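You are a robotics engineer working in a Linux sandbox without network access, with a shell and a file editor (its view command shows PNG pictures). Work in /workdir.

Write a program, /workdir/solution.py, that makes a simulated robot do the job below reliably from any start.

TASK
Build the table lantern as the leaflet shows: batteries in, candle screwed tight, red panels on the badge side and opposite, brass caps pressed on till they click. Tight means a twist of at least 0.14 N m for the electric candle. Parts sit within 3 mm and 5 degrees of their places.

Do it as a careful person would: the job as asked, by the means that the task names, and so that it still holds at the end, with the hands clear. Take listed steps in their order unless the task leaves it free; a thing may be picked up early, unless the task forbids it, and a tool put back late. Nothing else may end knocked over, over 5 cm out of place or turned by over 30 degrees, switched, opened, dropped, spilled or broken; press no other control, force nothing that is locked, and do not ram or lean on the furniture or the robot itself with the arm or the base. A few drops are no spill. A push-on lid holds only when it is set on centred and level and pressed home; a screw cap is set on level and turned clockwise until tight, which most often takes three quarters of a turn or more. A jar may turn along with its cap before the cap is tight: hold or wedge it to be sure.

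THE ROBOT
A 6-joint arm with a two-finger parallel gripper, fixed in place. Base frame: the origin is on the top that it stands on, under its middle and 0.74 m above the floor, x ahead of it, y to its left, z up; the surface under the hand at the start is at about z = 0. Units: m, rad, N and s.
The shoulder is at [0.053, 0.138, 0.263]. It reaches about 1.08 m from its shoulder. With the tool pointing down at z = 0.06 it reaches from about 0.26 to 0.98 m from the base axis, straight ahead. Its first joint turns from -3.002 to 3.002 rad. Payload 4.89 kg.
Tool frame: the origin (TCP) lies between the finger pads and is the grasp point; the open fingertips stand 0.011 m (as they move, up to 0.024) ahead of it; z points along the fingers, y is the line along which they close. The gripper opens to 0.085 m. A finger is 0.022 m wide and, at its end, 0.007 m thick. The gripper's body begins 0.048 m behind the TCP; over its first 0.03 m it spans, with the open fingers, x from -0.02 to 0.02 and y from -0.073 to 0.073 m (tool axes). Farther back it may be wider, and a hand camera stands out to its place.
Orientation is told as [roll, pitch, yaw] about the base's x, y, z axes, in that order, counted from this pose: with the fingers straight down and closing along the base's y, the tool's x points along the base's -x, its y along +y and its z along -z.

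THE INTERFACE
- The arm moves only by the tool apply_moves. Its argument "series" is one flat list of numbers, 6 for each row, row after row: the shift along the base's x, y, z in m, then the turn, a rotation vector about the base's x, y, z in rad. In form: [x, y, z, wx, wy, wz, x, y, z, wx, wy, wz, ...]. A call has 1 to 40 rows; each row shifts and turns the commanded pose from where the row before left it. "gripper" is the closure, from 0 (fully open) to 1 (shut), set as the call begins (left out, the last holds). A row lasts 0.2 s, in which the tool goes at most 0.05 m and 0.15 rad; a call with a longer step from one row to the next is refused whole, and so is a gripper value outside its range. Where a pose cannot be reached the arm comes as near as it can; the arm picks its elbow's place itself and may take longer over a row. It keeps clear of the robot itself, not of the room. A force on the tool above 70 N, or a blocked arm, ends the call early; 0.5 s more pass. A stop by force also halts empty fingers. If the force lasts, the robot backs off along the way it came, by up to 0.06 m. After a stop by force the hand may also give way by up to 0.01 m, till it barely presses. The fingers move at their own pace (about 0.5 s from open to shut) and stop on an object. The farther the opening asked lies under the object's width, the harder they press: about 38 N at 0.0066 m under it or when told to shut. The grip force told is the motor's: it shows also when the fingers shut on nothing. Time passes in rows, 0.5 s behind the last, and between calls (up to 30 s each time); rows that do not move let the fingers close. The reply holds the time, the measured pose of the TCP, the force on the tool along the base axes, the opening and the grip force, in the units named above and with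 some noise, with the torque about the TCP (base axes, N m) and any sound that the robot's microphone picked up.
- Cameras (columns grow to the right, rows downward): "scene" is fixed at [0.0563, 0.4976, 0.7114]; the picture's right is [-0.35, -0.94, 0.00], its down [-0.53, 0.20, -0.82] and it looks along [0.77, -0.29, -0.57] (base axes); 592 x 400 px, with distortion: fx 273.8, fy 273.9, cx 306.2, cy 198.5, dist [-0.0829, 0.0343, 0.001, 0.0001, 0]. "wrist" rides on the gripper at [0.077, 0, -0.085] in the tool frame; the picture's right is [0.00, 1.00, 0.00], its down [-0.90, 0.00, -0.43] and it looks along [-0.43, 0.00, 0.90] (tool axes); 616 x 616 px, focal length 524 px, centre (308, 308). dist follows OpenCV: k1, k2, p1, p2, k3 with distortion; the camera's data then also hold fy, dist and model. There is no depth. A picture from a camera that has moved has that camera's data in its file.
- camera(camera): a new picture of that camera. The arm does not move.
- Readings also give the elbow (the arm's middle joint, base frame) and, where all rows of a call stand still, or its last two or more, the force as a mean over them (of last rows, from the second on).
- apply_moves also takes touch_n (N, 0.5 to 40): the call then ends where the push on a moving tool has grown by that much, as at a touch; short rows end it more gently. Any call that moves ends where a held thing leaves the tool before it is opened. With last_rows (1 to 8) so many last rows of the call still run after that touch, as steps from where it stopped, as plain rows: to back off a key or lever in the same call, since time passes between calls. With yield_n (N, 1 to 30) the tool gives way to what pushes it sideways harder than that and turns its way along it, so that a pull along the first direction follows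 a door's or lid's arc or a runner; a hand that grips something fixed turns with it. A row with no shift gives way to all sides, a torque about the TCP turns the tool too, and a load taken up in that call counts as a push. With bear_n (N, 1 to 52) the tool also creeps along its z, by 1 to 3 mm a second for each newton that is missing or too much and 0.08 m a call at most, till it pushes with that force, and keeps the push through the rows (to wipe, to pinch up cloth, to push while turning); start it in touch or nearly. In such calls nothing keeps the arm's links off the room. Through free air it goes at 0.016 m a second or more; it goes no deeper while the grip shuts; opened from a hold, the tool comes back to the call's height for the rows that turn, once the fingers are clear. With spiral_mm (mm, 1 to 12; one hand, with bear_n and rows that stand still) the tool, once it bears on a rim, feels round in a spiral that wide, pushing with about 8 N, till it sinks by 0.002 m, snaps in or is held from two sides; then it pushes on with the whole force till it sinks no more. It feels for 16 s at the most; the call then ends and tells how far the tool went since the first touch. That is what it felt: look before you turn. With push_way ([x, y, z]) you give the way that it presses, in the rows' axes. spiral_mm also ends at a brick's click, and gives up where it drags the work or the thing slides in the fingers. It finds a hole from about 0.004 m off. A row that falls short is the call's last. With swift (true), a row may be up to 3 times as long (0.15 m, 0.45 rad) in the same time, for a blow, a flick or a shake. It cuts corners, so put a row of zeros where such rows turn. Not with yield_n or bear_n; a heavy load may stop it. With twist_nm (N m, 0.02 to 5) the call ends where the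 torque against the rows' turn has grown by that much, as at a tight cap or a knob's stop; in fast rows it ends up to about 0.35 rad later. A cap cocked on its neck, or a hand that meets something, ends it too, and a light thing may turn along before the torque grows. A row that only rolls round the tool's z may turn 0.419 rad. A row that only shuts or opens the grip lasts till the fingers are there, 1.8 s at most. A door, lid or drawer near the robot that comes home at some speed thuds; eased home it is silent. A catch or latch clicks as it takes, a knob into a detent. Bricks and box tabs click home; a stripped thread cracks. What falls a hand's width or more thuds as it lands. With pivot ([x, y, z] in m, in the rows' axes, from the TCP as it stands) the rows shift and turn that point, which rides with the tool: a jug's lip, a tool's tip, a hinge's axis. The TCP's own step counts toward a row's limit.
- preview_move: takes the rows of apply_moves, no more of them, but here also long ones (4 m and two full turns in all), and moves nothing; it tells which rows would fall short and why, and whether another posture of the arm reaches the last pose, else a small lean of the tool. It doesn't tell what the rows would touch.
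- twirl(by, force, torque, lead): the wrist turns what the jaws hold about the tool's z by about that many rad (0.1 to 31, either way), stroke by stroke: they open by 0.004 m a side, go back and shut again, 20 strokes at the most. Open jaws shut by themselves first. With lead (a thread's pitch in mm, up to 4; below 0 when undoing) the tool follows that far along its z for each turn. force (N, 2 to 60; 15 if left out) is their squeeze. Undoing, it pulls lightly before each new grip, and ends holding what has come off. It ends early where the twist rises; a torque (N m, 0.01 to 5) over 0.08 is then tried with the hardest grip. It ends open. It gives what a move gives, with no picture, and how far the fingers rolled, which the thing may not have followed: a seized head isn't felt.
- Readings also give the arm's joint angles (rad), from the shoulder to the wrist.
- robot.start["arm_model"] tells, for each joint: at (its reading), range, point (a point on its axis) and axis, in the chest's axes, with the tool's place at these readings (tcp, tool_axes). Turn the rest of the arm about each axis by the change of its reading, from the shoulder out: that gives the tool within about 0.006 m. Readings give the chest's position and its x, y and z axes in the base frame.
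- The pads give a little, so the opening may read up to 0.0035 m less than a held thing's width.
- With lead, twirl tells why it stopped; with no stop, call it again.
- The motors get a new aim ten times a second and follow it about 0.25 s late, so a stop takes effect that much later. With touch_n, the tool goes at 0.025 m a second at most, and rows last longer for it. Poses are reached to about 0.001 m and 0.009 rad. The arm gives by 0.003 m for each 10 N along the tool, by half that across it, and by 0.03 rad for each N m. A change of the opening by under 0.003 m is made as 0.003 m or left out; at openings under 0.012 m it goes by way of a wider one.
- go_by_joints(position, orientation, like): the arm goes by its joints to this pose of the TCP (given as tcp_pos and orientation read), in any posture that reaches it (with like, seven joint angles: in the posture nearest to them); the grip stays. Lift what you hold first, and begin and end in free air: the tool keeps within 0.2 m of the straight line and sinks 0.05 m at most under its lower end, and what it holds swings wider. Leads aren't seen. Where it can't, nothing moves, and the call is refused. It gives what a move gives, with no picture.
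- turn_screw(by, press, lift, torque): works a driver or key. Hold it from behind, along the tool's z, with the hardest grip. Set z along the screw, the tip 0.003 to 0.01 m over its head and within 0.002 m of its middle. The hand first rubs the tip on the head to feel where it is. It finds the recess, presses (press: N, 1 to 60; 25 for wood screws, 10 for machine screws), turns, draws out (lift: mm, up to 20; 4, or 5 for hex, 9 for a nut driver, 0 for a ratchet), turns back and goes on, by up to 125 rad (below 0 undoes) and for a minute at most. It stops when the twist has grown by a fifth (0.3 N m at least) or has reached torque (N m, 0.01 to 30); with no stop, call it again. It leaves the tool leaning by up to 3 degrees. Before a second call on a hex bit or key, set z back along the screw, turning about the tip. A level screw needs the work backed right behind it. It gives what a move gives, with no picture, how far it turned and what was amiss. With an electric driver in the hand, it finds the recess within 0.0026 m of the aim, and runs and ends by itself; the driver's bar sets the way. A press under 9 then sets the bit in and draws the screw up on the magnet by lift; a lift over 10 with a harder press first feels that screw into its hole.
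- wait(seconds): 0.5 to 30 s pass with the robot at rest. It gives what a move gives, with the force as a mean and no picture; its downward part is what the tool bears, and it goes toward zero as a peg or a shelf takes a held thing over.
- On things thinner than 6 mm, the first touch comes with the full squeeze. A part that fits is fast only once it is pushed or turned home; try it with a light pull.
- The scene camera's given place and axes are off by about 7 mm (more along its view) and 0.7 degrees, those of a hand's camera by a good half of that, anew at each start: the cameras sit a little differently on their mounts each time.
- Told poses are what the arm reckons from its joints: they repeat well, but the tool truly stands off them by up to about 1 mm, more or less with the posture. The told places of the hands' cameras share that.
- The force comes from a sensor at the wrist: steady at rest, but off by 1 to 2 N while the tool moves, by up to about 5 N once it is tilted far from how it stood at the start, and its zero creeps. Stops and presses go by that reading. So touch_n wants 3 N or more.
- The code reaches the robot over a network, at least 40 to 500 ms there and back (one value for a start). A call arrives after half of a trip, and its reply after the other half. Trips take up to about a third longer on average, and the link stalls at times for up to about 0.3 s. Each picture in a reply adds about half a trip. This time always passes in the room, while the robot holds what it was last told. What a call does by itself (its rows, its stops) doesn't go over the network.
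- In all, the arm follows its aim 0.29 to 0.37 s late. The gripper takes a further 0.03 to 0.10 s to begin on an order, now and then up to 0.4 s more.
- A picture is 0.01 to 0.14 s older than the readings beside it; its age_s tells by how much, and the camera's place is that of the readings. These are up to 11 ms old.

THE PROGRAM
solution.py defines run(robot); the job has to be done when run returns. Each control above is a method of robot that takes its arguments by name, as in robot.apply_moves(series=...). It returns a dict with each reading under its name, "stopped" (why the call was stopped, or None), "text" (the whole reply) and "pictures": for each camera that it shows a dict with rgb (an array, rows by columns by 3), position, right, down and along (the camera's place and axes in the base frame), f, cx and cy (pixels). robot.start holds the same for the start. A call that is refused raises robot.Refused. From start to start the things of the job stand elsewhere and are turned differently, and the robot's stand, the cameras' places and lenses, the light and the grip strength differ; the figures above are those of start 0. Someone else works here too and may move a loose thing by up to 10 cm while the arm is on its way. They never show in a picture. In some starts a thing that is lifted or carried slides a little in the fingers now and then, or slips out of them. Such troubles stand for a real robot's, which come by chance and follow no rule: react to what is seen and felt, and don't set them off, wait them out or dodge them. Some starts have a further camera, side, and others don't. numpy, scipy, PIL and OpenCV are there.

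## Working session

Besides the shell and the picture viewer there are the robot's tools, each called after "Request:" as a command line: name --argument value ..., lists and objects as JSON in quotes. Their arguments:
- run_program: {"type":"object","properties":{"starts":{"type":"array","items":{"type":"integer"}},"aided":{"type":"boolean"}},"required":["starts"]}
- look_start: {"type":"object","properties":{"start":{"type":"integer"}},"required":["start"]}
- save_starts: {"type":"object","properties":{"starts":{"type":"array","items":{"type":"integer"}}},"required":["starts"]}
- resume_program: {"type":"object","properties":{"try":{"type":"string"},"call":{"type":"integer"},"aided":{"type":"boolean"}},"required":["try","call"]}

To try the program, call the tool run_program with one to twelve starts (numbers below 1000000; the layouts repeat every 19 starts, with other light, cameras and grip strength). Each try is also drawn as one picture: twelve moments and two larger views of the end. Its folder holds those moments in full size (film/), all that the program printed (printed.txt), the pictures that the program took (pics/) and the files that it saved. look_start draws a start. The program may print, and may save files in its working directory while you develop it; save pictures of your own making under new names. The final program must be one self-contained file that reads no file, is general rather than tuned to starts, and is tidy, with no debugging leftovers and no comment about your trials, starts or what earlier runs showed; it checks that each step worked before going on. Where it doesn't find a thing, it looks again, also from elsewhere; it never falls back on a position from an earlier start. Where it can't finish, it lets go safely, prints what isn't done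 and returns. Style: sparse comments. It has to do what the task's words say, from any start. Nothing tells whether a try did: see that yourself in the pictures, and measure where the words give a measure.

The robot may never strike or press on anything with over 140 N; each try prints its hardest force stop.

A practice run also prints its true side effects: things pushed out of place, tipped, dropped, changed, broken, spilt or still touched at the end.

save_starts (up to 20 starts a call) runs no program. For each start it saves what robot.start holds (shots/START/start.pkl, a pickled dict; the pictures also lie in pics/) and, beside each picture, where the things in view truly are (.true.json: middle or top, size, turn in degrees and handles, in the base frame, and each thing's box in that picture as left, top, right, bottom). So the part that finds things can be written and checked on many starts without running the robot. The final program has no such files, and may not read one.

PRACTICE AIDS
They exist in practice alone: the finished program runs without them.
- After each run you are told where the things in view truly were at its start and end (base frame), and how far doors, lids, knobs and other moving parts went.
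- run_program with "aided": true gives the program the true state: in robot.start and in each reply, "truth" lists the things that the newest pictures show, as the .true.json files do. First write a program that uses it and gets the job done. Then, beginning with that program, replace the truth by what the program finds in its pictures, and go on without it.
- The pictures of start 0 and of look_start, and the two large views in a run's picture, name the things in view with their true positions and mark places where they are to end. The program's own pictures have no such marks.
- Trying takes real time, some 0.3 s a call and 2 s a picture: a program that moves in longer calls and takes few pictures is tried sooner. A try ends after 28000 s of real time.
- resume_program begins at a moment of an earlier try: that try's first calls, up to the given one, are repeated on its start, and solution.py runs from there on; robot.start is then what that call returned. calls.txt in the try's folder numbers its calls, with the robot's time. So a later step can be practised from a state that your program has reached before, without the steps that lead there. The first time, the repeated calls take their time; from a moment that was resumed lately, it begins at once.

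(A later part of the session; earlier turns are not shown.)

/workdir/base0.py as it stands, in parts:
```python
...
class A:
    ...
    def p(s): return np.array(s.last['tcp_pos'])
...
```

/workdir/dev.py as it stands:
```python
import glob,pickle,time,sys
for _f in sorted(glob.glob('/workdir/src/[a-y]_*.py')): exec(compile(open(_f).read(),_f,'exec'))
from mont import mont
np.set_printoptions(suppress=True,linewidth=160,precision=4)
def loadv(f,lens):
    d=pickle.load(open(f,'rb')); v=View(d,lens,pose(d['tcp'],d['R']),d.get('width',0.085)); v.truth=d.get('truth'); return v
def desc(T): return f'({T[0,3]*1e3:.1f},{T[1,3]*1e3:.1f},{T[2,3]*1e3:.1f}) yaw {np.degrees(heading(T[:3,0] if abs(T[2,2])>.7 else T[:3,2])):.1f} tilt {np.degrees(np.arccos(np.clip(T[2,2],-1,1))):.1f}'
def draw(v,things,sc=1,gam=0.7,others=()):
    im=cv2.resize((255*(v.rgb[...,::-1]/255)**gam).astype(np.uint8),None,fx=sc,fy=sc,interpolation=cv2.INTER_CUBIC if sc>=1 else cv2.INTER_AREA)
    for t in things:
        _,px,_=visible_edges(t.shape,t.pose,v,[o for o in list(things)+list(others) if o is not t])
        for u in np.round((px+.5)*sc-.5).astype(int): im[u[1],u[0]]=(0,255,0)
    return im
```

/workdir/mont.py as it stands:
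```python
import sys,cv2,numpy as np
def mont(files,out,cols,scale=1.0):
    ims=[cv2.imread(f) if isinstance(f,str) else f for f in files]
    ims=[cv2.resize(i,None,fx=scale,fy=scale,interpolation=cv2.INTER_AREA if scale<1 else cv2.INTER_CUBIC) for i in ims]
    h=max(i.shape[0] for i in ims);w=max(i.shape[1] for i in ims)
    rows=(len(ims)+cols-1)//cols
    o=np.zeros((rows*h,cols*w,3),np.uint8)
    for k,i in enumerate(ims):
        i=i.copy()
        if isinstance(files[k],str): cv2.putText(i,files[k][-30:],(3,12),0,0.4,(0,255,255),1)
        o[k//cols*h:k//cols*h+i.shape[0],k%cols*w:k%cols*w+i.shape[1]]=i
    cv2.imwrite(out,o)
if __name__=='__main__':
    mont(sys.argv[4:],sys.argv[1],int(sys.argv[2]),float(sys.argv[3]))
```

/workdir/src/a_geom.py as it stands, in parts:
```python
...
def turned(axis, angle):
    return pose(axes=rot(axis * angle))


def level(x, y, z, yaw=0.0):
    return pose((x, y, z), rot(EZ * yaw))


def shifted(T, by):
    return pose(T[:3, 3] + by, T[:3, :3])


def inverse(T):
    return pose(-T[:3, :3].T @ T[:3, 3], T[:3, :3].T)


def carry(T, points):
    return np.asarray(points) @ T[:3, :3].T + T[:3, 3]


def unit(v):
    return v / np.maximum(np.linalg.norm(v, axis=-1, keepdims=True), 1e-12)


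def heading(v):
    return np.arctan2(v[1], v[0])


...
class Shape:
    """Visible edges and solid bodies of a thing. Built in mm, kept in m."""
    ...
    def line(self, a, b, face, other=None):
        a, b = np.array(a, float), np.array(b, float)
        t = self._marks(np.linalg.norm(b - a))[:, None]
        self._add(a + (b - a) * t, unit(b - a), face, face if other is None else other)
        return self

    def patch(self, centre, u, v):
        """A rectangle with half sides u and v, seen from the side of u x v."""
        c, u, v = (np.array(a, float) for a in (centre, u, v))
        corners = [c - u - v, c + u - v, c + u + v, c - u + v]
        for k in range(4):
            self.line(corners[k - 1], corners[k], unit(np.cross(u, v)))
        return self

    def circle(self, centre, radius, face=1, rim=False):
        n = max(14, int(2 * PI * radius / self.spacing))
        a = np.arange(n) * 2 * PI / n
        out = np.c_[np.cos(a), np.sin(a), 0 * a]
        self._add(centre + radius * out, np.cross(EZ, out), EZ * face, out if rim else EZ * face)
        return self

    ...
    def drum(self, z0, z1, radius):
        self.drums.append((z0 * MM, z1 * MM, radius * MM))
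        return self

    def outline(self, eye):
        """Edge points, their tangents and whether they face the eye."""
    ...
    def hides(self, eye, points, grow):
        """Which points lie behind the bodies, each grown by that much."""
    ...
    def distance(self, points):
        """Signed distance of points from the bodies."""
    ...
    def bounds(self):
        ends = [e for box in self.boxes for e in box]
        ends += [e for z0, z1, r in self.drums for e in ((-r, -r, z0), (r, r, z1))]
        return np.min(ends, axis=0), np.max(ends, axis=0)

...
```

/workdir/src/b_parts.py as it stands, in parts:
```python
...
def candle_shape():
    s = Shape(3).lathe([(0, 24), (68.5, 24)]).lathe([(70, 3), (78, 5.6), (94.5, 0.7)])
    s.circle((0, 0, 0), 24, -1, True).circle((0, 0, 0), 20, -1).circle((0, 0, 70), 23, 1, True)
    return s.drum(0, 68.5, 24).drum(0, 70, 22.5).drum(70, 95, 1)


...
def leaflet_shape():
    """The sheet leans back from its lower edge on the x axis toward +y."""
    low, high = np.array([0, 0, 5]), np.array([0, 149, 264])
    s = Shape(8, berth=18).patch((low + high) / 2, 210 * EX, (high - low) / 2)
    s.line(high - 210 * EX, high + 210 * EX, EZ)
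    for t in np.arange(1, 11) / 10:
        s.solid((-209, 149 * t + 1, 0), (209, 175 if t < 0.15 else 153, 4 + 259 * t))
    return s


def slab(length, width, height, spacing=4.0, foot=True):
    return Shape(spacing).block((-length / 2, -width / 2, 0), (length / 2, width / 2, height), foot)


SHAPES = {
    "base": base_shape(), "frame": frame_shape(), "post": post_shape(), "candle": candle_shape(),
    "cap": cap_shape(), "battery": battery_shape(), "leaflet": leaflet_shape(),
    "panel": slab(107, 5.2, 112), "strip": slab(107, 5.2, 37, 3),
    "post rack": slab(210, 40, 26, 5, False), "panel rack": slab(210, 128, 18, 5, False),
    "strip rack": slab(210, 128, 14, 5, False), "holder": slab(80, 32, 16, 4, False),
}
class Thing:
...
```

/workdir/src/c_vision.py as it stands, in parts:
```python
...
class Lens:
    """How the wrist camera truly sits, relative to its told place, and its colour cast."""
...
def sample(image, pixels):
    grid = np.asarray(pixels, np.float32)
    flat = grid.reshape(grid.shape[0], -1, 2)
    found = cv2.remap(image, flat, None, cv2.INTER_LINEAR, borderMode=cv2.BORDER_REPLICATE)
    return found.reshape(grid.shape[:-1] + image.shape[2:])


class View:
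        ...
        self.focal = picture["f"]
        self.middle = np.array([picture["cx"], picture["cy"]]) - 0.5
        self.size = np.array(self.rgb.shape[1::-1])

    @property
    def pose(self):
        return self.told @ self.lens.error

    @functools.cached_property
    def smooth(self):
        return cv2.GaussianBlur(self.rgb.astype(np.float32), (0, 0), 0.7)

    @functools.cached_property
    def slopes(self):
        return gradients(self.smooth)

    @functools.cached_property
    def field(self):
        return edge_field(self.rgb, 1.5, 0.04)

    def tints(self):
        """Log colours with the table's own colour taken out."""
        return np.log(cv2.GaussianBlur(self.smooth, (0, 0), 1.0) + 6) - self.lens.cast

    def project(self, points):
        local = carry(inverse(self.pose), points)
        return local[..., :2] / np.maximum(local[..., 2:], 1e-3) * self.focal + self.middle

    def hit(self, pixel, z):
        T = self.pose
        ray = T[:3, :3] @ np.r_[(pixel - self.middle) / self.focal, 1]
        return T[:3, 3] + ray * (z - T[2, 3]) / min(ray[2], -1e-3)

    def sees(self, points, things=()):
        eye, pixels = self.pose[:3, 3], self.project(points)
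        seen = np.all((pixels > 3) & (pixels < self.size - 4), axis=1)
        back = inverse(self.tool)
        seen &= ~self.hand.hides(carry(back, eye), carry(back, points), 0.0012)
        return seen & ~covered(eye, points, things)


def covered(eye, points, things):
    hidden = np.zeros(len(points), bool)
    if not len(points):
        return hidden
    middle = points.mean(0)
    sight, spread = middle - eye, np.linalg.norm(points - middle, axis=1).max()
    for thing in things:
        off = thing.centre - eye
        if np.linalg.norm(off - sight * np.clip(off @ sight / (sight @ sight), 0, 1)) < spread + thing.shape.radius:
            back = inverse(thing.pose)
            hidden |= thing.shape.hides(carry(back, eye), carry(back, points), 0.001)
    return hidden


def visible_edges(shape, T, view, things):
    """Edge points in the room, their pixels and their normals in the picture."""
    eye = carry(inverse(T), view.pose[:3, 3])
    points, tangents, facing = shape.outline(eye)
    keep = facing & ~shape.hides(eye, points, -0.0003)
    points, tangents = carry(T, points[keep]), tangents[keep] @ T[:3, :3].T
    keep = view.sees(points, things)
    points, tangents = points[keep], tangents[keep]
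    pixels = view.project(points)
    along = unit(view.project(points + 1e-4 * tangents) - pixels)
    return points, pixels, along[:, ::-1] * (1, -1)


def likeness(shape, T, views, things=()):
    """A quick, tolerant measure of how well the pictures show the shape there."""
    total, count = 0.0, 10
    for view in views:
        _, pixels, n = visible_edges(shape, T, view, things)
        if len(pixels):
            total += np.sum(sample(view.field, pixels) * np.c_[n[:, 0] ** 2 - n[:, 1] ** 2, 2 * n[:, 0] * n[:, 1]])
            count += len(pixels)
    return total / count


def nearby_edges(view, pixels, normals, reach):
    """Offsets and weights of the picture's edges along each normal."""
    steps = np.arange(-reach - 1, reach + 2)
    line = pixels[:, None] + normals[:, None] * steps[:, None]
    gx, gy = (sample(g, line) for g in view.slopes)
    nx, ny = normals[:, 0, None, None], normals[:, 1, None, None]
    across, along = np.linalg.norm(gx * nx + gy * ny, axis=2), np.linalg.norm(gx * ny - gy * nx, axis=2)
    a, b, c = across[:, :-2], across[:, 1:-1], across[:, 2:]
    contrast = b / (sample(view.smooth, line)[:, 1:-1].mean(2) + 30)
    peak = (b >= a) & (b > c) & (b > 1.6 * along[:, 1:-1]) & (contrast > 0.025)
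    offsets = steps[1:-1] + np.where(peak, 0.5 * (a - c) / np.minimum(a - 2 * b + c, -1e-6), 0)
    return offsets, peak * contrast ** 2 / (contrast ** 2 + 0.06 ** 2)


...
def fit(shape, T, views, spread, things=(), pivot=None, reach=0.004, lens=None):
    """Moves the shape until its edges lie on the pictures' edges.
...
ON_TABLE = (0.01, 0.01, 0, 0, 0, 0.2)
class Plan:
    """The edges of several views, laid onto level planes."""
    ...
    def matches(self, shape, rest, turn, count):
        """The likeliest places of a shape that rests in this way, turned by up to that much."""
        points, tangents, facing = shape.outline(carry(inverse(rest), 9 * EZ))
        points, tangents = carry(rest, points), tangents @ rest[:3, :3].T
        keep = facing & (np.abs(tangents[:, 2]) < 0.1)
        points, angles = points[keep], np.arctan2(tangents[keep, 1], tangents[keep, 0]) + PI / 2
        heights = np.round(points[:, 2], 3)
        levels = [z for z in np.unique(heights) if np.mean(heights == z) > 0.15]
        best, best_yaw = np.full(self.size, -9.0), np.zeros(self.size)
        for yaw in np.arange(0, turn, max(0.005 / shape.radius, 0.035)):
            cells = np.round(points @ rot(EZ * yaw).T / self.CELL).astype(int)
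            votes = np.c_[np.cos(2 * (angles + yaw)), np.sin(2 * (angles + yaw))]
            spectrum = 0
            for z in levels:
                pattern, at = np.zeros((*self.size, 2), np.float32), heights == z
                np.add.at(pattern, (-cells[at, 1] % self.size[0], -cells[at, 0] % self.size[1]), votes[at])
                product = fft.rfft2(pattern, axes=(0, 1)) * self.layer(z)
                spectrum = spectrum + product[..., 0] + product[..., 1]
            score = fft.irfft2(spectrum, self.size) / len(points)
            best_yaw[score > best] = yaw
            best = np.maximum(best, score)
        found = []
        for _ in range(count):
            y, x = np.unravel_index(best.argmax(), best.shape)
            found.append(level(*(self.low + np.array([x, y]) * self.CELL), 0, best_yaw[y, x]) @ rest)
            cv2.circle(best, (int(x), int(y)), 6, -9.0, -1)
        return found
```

```bash
cd /workdir; python3 - <<'E'
s=open('src/b_parts.py').read()
s=s.replace('.drum(70, 95, 1)','.drum(70, 86, 3).drum(70, 95, 0.6)').replace('berth=18','berth=12')
s+='''

def pad_edges():
    s = Shape(1.5)
    for a in (-1, 1):
        for x, y in ((-9.9, 42.04), (12.1, 43.3), (12.1, 48.3)):
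            s.line((x, a * y, -21), (x, a * y, 5), -EZ)
        s.line((-6, a * 42.5, 11), (8, a * 42.5, 11), -EZ)
    return s
'''
open('src/b_parts.py','w').write(s)
s=open('src/c_vision.py').read()
a=s.index('def likeness'); b=s.index('def nearby_edges')
s=s[:a]+'''def likeness(shape, T, views, things, shifts):
    """A quick, tolerant measure of how well the pictures show the shape at each shift."""
    total, count = np.zeros(len(shifts)), 10
    for view in views:
        points, _, n = visible_edges(shape, T, view, things)
        if len(points):
            field = sample(view.field, view.project(points + shifts[:, None]))
            total += np.sum(field * np.c_[n[:, 0] ** 2 - n[:, 1] ** 2, 2 * n[:, 0] * n[:, 1]], axis=(1, 2))
            count += len(points)
    return total / count


def likeliest(shape, poses, views, things, span=0.0, step=0.002, axes=(EX, EY)):
    """The poses, each shifted to suit the pictures, the best first."""
    marks = np.arange(-round(span / step), round(span / step) + 1) * step
    shifts = np.array(list(itertools.product(marks, repeat=len(axes)))) @ np.array(axes)
    scores = [likeness(shape, T, views, things, shifts) for T in poses]
    return [shifted(poses[k], shifts[scores[k].argmax()]) for k in np.argsort([-s.max() for s in scores])]


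def tint_at(points, views, things):
    """The tints of all these points, from every view that shows them."""
    return np.concatenate([sample(v.tints, v.project(points))[v.sees(points, things)] for v in views])


'''+s[b:]
s=s.replace('''    def tints(self):
        """Log colours with the table's own colour taken out."""
        return np.log(cv2.GaussianBlur(self.smooth, (0, 0), 1.0) + 6) - self.lens.cast
''','''    @functools.cached_property
    def logs(self):
        return np.log(cv2.GaussianBlur(self.smooth, (0, 0), 0.8) + 6)

    @property
    def tints(self):
        """Log colours with the table's own colour taken out."""
        return self.logs - self.lens.cast
''')
s=s.replace("cv2.circle(best, (int(x), int(y)), 6, -9.0, -1)","cv2.circle(best, (int(x), int(y)), int(0.25 * shape.radius / self.CELL), -9.0, -1)")
s=s.replace('''    eye = carry(inverse(T), view.pose[:3, 3])
    points, tangents, facing = shape.outline(eye)
''','''    eye = carry(inverse(T), view.pose[:3, 3])
    points, tangents, facing = shape.outline(eye)
''')
s=s.replace('''        back = inverse(self.tool)
        seen &= ~self.hand.hides(carry(back, eye), carry(back, points), 0.0012)
        return seen & ~covered(eye, points, things)
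''','''        if seen.any():
            back, rest = inverse(self.tool), points[seen]
            seen[seen] = ~self.hand.hides(carry(back, eye), carry(back, rest), 0.0012) & ~covered(eye, rest, things)
        return seen
''').replace('''    if not len(points):
        return hidden
    middle''','''    middle''')
open('src/c_vision.py','w').write(s)
E
cat > src/d_scene.py <<'E'


# ---------------------------------------------------------------- finding things

# kind of rack: what it holds and how high that stands off the table
RACKS = {"post rack": ("post", 0.005), "panel rack": ("panel", 0.004), "strip rack": ("strip", 0.004)}
RACK_SLOTS = (np.arange(4) - 1.5) * 0.055
RACK_LEAN = 0.048


def brassy(t):
    return t[..., 1] - t[..., 2] > 0.75


def green(t):
    return (t[..., 1] - t[..., 0] > 0.16) & (t[..., 1] - t[..., 2] > 0.03)


def creamy(t):
    return (t[..., 1] > 0.35) & (t[..., 0] - t[..., 2] > 0.08) & (t[..., 0] - t[..., 2] < 0.6)


def lying(axis, angle, height):
    return pose((0, 0, height * MM), rot(axis * angle))


# the ways in which a thing can rest on the table
RESTS = {
    "base": [pose()], "frame": [pose()], "holder": [pose()], "leaflet": [pose()],
    "battery": [pose(), lying(EY, PI / 2, 7.1)],
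    "candle": [pose(), lying(EY, PI / 2, 24)],
    "cap": [pose(), lying(EY, PI / 2, 9)],
    "post": [lying(EY, PI / 2, 9)],
    "strip": [lying(EX, PI / 2, 2.6)],
    "panel": [lying(EX, PI / 2, 2.6)],
}
# the colour that gives a round thing away, and how far up its axis it lies
CUES = {"battery": [(green, 0.017)], "cap": [(brassy, 0.009)], "candle": [(brassy, 0.08), (creamy, 0.035)]}


class Scene:
    def __init__(self):
        self.things = []
        self.z = 0.0

    def all(self, kind):
        return [t for t in self.things if t.kind == kind]

    def but(self, *left_out):
        return [t for t in self.things if t not in left_out]

    def find_base(self, plan):
        shape, fits = SHAPES["base"], []
        for z in np.arange(-0.04, 0.061, 0.02):
            for T in plan.matches(shape, level(0, 0, z), PI / 2, 2):
                fits += [fit(shape, T @ turned(EZ, a), plan.views, (0.01, 0.01, 0.01, 0, 0, 0.1), reach=0.008)
                         for a in (0, PI / 2)]
        best = max(fits, key=lambda f: f.score * (f.count > 150))
        return Thing("base", best.pose) if best.score > 0.5 else None

    def rack_load(self, kind, T):
        part, foot = RACKS[kind]
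        return [Thing(part, T @ level(x, 0, foot, PI / 2)) for x in RACK_SLOTS]

    def find_rack(self, kind, plan):
        """Adds the rack and the four parts in it."""
        shape, (part, foot) = SHAPES[kind], RACKS[kind]
        pattern = slab(*(shape.bounds[1] - shape.bounds[0]) / MM, 5, False)
        top = (foot + SHAPES[part].bounds[1][2]) / MM
        for x in RACK_SLOTS / MM:
            if part == "post":
                pattern.patch((x, 0, top - 23), 9 * EX, 9 * EY)
            for off in {"post": (), "panel": (-5, 5), "strip": (-2, 2)}[part]:
                pattern.line((x + off, -53, top), (x + off, 53, top), EZ)
        best, choice = 0.0, None
        for T in plan.matches(pattern, level(0, 0, self.z), PI, 6):
            views = showing(plan.views, T[:3, 3], shape.radius)
            found = fit(shape, T, views, ON_TABLE, self.things + self.rack_load(kind, T), reach=0.008)
            rack, load = Thing(kind, found.pose), self.rack_load(kind, found.pose)
            fits = [self.fit_racked(t, views, self.things + [rack] + [o for o in load if o is not t]) for t in load]
            score = min(found.score, np.mean([f.score for f in fits]))
            if score > best and self.room_for(rack):
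                best, choice = score, (rack, load, fits)
        if best > 0.33:
            rack, load, fits = choice
            for thing, found in zip(load, fits):
                thing.rack, thing.pose = thing.pose, found.pose
            self.things += [rack] + load
        return best

    @staticmethod
    def fit_racked(thing, views, others):
        slot = thing.pose if thing.rack is None else thing.rack
        if thing.kind == "post":
            T = max((slot @ turned(EZ, k * PI / 2) for k in range(4)), key=lambda T: groove_evidence(T, views, others))
            return fit(thing.shape, T, views, (0.001, 0.001, 0.0005, 0.008, 0.008, 0.02), others, T, 0.003)
        poses = [slot @ turned(EX, a) for a in np.linspace(-RACK_LEAN, RACK_LEAN, 5)]
        T = likeliest(thing.shape, poses, views, others, 0.001, 0.001)[0]
        return fit(thing.shape, T, views, (0.002, 0.001, 0.0005, 0.02, 0.002, 0.01), others, T, 0.002)

    def room_for(self, thing):
        points = np.r_[carry(thing.pose, thing.shape.cloud), [thing.centre]]
        return all(o.shape.distance(carry(inverse(o.pose), points)).min() + o.shape.berth > -0.004
                   and np.linalg.norm(o.centre - thing.centre) > 0.01 for o in self.but(thing))

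    def find_flat(self, kind, plan):
        """Places where the pictures show a flat-sided thing of this kind, the best first."""
        shape, fits = SHAPES[kind], []
        for rest in RESTS[kind]:
            turn = 2 * PI if kind in ("leaflet", "post") else PI
            for T in plan.matches(shape, level(0, 0, self.z) @ rest, turn, 12 if kind == "leaflet" else 5):
                views = showing(plan.views, T[:3, 3], shape.radius)
                found = fit(shape, T, views, ON_TABLE, self.things, reach=0.02 if kind == "leaflet" else 0.005)
                if found.count > 40 and (kind != "leaflet" or is_paper(found.pose, views)):
                    fits.append(found)
        return sorted(fits, key=lambda f: -f.score)

    def find_round(self, kind, views):
        """Places where the pictures show a round thing of this kind, the best first."""
        shape, fits, tried = SHAPES[kind], [], []
        for (cue, along), view in itertools.product(CUES[kind], views):
            _, _, stats, middles = cv2.connectedComponentsWithStats(cue(view.tints).astype(np.uint8))
            for area, pixel in zip(stats[1:, cv2.CC_STAT_AREA], middles[1:]):
                for rest in RESTS[kind] if area > 12 else ():
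                    anchor = carry(rest, along * EZ)
                    spot = view.hit(pixel, self.z + anchor[2])
                    size = np.sqrt(area) * np.linalg.norm(spot - view.pose[:3, 3]) / view.focal
                    if not (0.035 < size < 0.075 if cue is creamy else 0.004 < size < 0.03):
                        continue
                    if np.hypot(*spot[:2]) > 1.1 or not view.sees(spot[None], self.things)[0]:
                        continue
                    if any(r is rest and np.linalg.norm(spot - s) < 0.005 for r, s in tried):
                        continue
                    tried.append((rest, spot))
                    near = showing(views, spot, 0)[:4]
                    yaws = [0] if rest[2, 2] > 0.9 else np.arange(0, 2 * PI, min(PI / 8, 0.012 / shape.radius))
                    poses = [level(*spot, yaw) @ pose(-anchor) @ rest for yaw in yaws]
                    for T in likeliest(shape, poses, near, self.things, 0.006, 0.0015)[:3]:
                        fits.append(fit(shape, T, near, ON_TABLE, self.things, reach=0.1 * shape.radius))
        return sorted((f for f in fits if f.count > 25), key=lambda f: -f.score)

    def add_found(self, kind, fits, wanted):
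        added = []
        for found in fits:
            thing = Thing(kind, found.pose)
            if found.score > 0.5 and len(self.all(kind)) < wanted and self.room_for(thing):
                self.things.append(thing)
                added.append(thing)
        return added


def showing(views, point, radius):
    """The views that have this ball in their field, the nearest first."""
    def depth(view):
        return np.linalg.norm(point - view.pose[:3, 3])

    def inside(view):
        if not radius:
            return view.sees(point[None])[0]
        return np.all(np.abs(view.project(point) - view.middle) < view.size / 2 + radius * view.focal / depth(view))
    return sorted(filter(inside, views), key=depth)


def is_paper(T, views):
    across, up = np.meshgrid(np.linspace(-0.2, 0.2, 12), np.linspace(0.03, 0.97, 8))
    t = tint_at(carry(T, np.c_[across.ravel(), 0.149 * up.ravel(), 0.005 + 0.259 * up.ravel()]), views, ())
    return len(t) > 30 and np.mean((t[:, 1] > -0.25) & (t[:, 0] - t[:, 2] > 0.12)) > 0.6


def groove_evidence(T, views, things):
    """Positive where a post's dark grooves show on the faces that this pose gives them."""
    total = 0.0
    heights = np.linspace(0.04, 0.165, 16)[:, None] * EZ
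    for view, (face, sign) in itertools.product(views, ((EX, 1), (EY, 1), (-EX, -1), (-EY, -1))):
        if unit(carry(inverse(T), view.pose[:3, 3]) - 0.12 * EZ) @ face < 0.2:
            continue
        lanes = [carry(T, heights + 0.009 * face + off * np.cross(EZ, face)) for off in (-0.006, 0, 0.006)]
        seen = view.sees(lanes[0], things) & view.sees(lanes[2], things)
        if seen.sum() > 3:
            left, middle, right = (sample(view.logs, view.project(lane[seen]))[:, 0] for lane in lanes)
            total += sign * seen.mean() * (np.clip(np.median(np.minimum(left, right) - middle), 0, 0.5) - 0.2)
    return total
E
cat > t3.py <<'E'
from dev import *
import os
ims=[]
for d in sorted(glob.glob('runs/00[56]_start*')):
    lens=Lens(); vs=[loadv(f'{d}/s{k}.pkl',lens) for k in range(10)]+[loadv(f,lens) for f in sorted(glob.glob(d+'/b?.pkl'))]
    lens.error,lens.cast,T=pickle.load(open('v/'+os.path.basename(d)+'.cal','rb'))
    S=Scene(); S.z=T[2,3]; S.things=[Thing('base',T)]
    P=Plan(vs,(0.05,-0.85),(1.05,0.75)); t=time.time()
    o=d[-7:]
    for k in ('leaflet',):
        f=S.find_flat(k,P); S.add_found(k,f,1); o+=f' {k} {[round(x.score,2) for x in f[:2]]}'
    for k in RACKS: o+=f' {k} {S.find_rack(k,P):.2f}'
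    o+=str([round(np.degrees(heading(p.pose[:3,0]))) for p in S.all('post')])
    for k in ('frame','holder'):
        f=S.find_flat(k,P); S.add_found(k,f,1); o+=f' {k} {[round(x.score,2) for x in f[:2]]}'
    o+=f' t={time.time()-t:.0f}\n      '
    for k,n in (('candle',1),('battery',2),('cap',4)):
        f=S.find_round(k,vs); a=S.add_found(k,f,n)
        sc=[[ (round(x.score,2),'U' if t_.upright else 'L') for x in f if x.pose is t_.pose][0] for t_ in a]
        rest=[round(x.score,2) for x in f if all(np.linalg.norm(Thing(k,x.pose).centre-t_.centre)>0.01 or x.pose[:3,2]@t_.pose[:3,2]<0.9 for t_ in a)]
        o+=f' {k} {sc} next {rest[:1]} n={len(f)}'
    print(o,f't={time.time()-t:.0f}',flush=True)
    pickle.dump([(t.kind,t.pose,t.rack) for t in S.things],open('v/'+os.path.basename(d)+'.sc','wb'))
E
python3 t3.py
```

```text
_start0 leaflet [0.45, 0.18] post rack 0.64 panel rack 0.66 strip rack 0.80[45, 135, 45, -45] frame [0.72, 0.36] holder [0.79, 0.55] t=16
       candle [(0.72, 'L')] next [0.62] n=134 battery [(0.64, 'U'), (0.52, 'U')] next [0.28] n=14 cap [(0.72, 'L'), (0.66, 'L'), (0.64, 'L'), (0.62, 'L')] next [0.6] n=56 t=28
start12 leaflet [0.72, 0.55] post rack 0.76 panel rack 0.74 strip rack 0.88[90, 180, 90, 0] frame [0.74, 0.38] holder [0.89, 0.62] t=15
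       candle [(0.82, 'L')] next [0.62] n=105 battery [(0.78, 'U'), (0.71, 'U')] next [0.4] n=29 cap [(0.86, 'L'), (0.79, 'L'), (0.72, 'L'), (0.68, 'L')] next [0.57] n=40 t=26
start17 leaflet [0.72, 0.51] post rack 0.72 panel rack 0.70 strip rack 0.56[90, 180, 90, 0] frame [0.75, 0.42] holder [0.87, 0.63] t=15
       candle [(0.79, 'L')] next [0.33] n=159 battery [(0.79, 'U'), (0.68, 'U')] next [0.37] n=28 cap [(0.73, 'L'), (0.73, 'L'), (0.7, 'L'), (0.62, 'L')] next [0.59] n=40 t=29
_start4 leaflet [0.7, 0.5] post rack 0.71 panel rack 0.42 strip rack 0.81[90, 180, 90, -1] frame [0.74, 0.34] holder [0.85, 0.7] t=15
       candle [(0.74, 'L')] next [0.57] n=186 battery [(0.74, 'U'), (0.74, 'U')] next [0.37] n=29 cap [(0.71, 'L'), (0.66, 'L'), (0.64, 'L'), (0.6, 'L')] next [0.53] n=48 t=31
start19 leaflet [0.7, 0.46] post rack 0.71 panel rack 0.72 strip rack 0.81[45, 135, 45, -45] frame [0.78, 0.41] holder [0.87, 0.54] t=16
       candle [(0.76, 'L')] next [0.63] n=113 battery [(0.7, 'U'), (0.64, 'U')] next [0.26] n=17 cap [(0.76, 'L'), (0.73, 'L'), (0.68, 'L'), (0.63, 'L')] next [0.61] n=28 t=27
start22 leaflet [0.84, 0.68] post rack 0.73 panel rack 0.76 strip rack 0.84[90, -180, 90, 0] frame [0.77, 0.35] holder [0.9, 0.66] t=15
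       candle [(0.83, 'L')] next [0.75] n=115 battery [(0.79, 'U'), (0.63, 'U')] next [0.38] n=26 cap [(0.83, 'L'), (0.74, 'L'), (0.72, 'L'), (0.71, 'L')] next [0.67] n=32 t=27
start26 leaflet [0.68, 0.52] post rack 0.69 panel rack 0.71 strip rack 0.77[90, -180, 90, 0] frame [0.7, 0.33] holder [0.84, 0.58] t=15
       candle [(0.77, 'L')] next [0.63] n=143 battery [(0.74, 'U'), (0.67, 'U')] next [0.37] n=38 cap [(0.72, 'L'), (0.7, 'L'), (0.67, 'L'), (0.67, 'L')] next [0.51] n=32 t=28
start28 leaflet [0.65, 0.43] post rack 0.71 panel rack 0.74 strip rack 0.84[90, -180, 91, 1] frame [0.72, 0.32] holder [0.83, 0.57] t=14
       candle [(0.8, 'L')] next [0.65] n=172 battery [(0.74, 'U'), (0.7, 'U')] next [0.39] n=22 cap [(0.74, 'L'), (0.72, 'L'), (0.66, 'L'), (0.63, 'L')] next [0.49] n=20 t=30
start32 leaflet [0.86, 0.51] post rack 0.75 panel rack 0.80 strip rack 0.84[90, -180, 90, 0] frame [0.69, 0.36] holder [0.85, 0.59] t=15
       candle [(0.83, 'L')] next [0.68] n=102 battery [(0.77, 'U'), (0.7, 'U')] next [0.32] n=24 cap [(0.73, 'L'), (0.69, 'L'), (0.58, 'L'), (0.57, 'L')] next [0.56] n=24 t=23
start35 leaflet [0.79, 0.63] post rack 0.72 panel rack 0.76 strip rack 0.86[90, -180, 90, 0] frame [0.73, 0.35] holder [0.86, 0.55] t=15
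       candle [(0.89, 'L')] next [0.73] n=147 battery [(0.8, 'U'), (0.65, 'U')] next [0.37] n=24 cap [(0.83, 'L'), (0.76, 'L'), (0.75, 'L'), (0.52, 'U')] next [0.52] n=32 t=29
```

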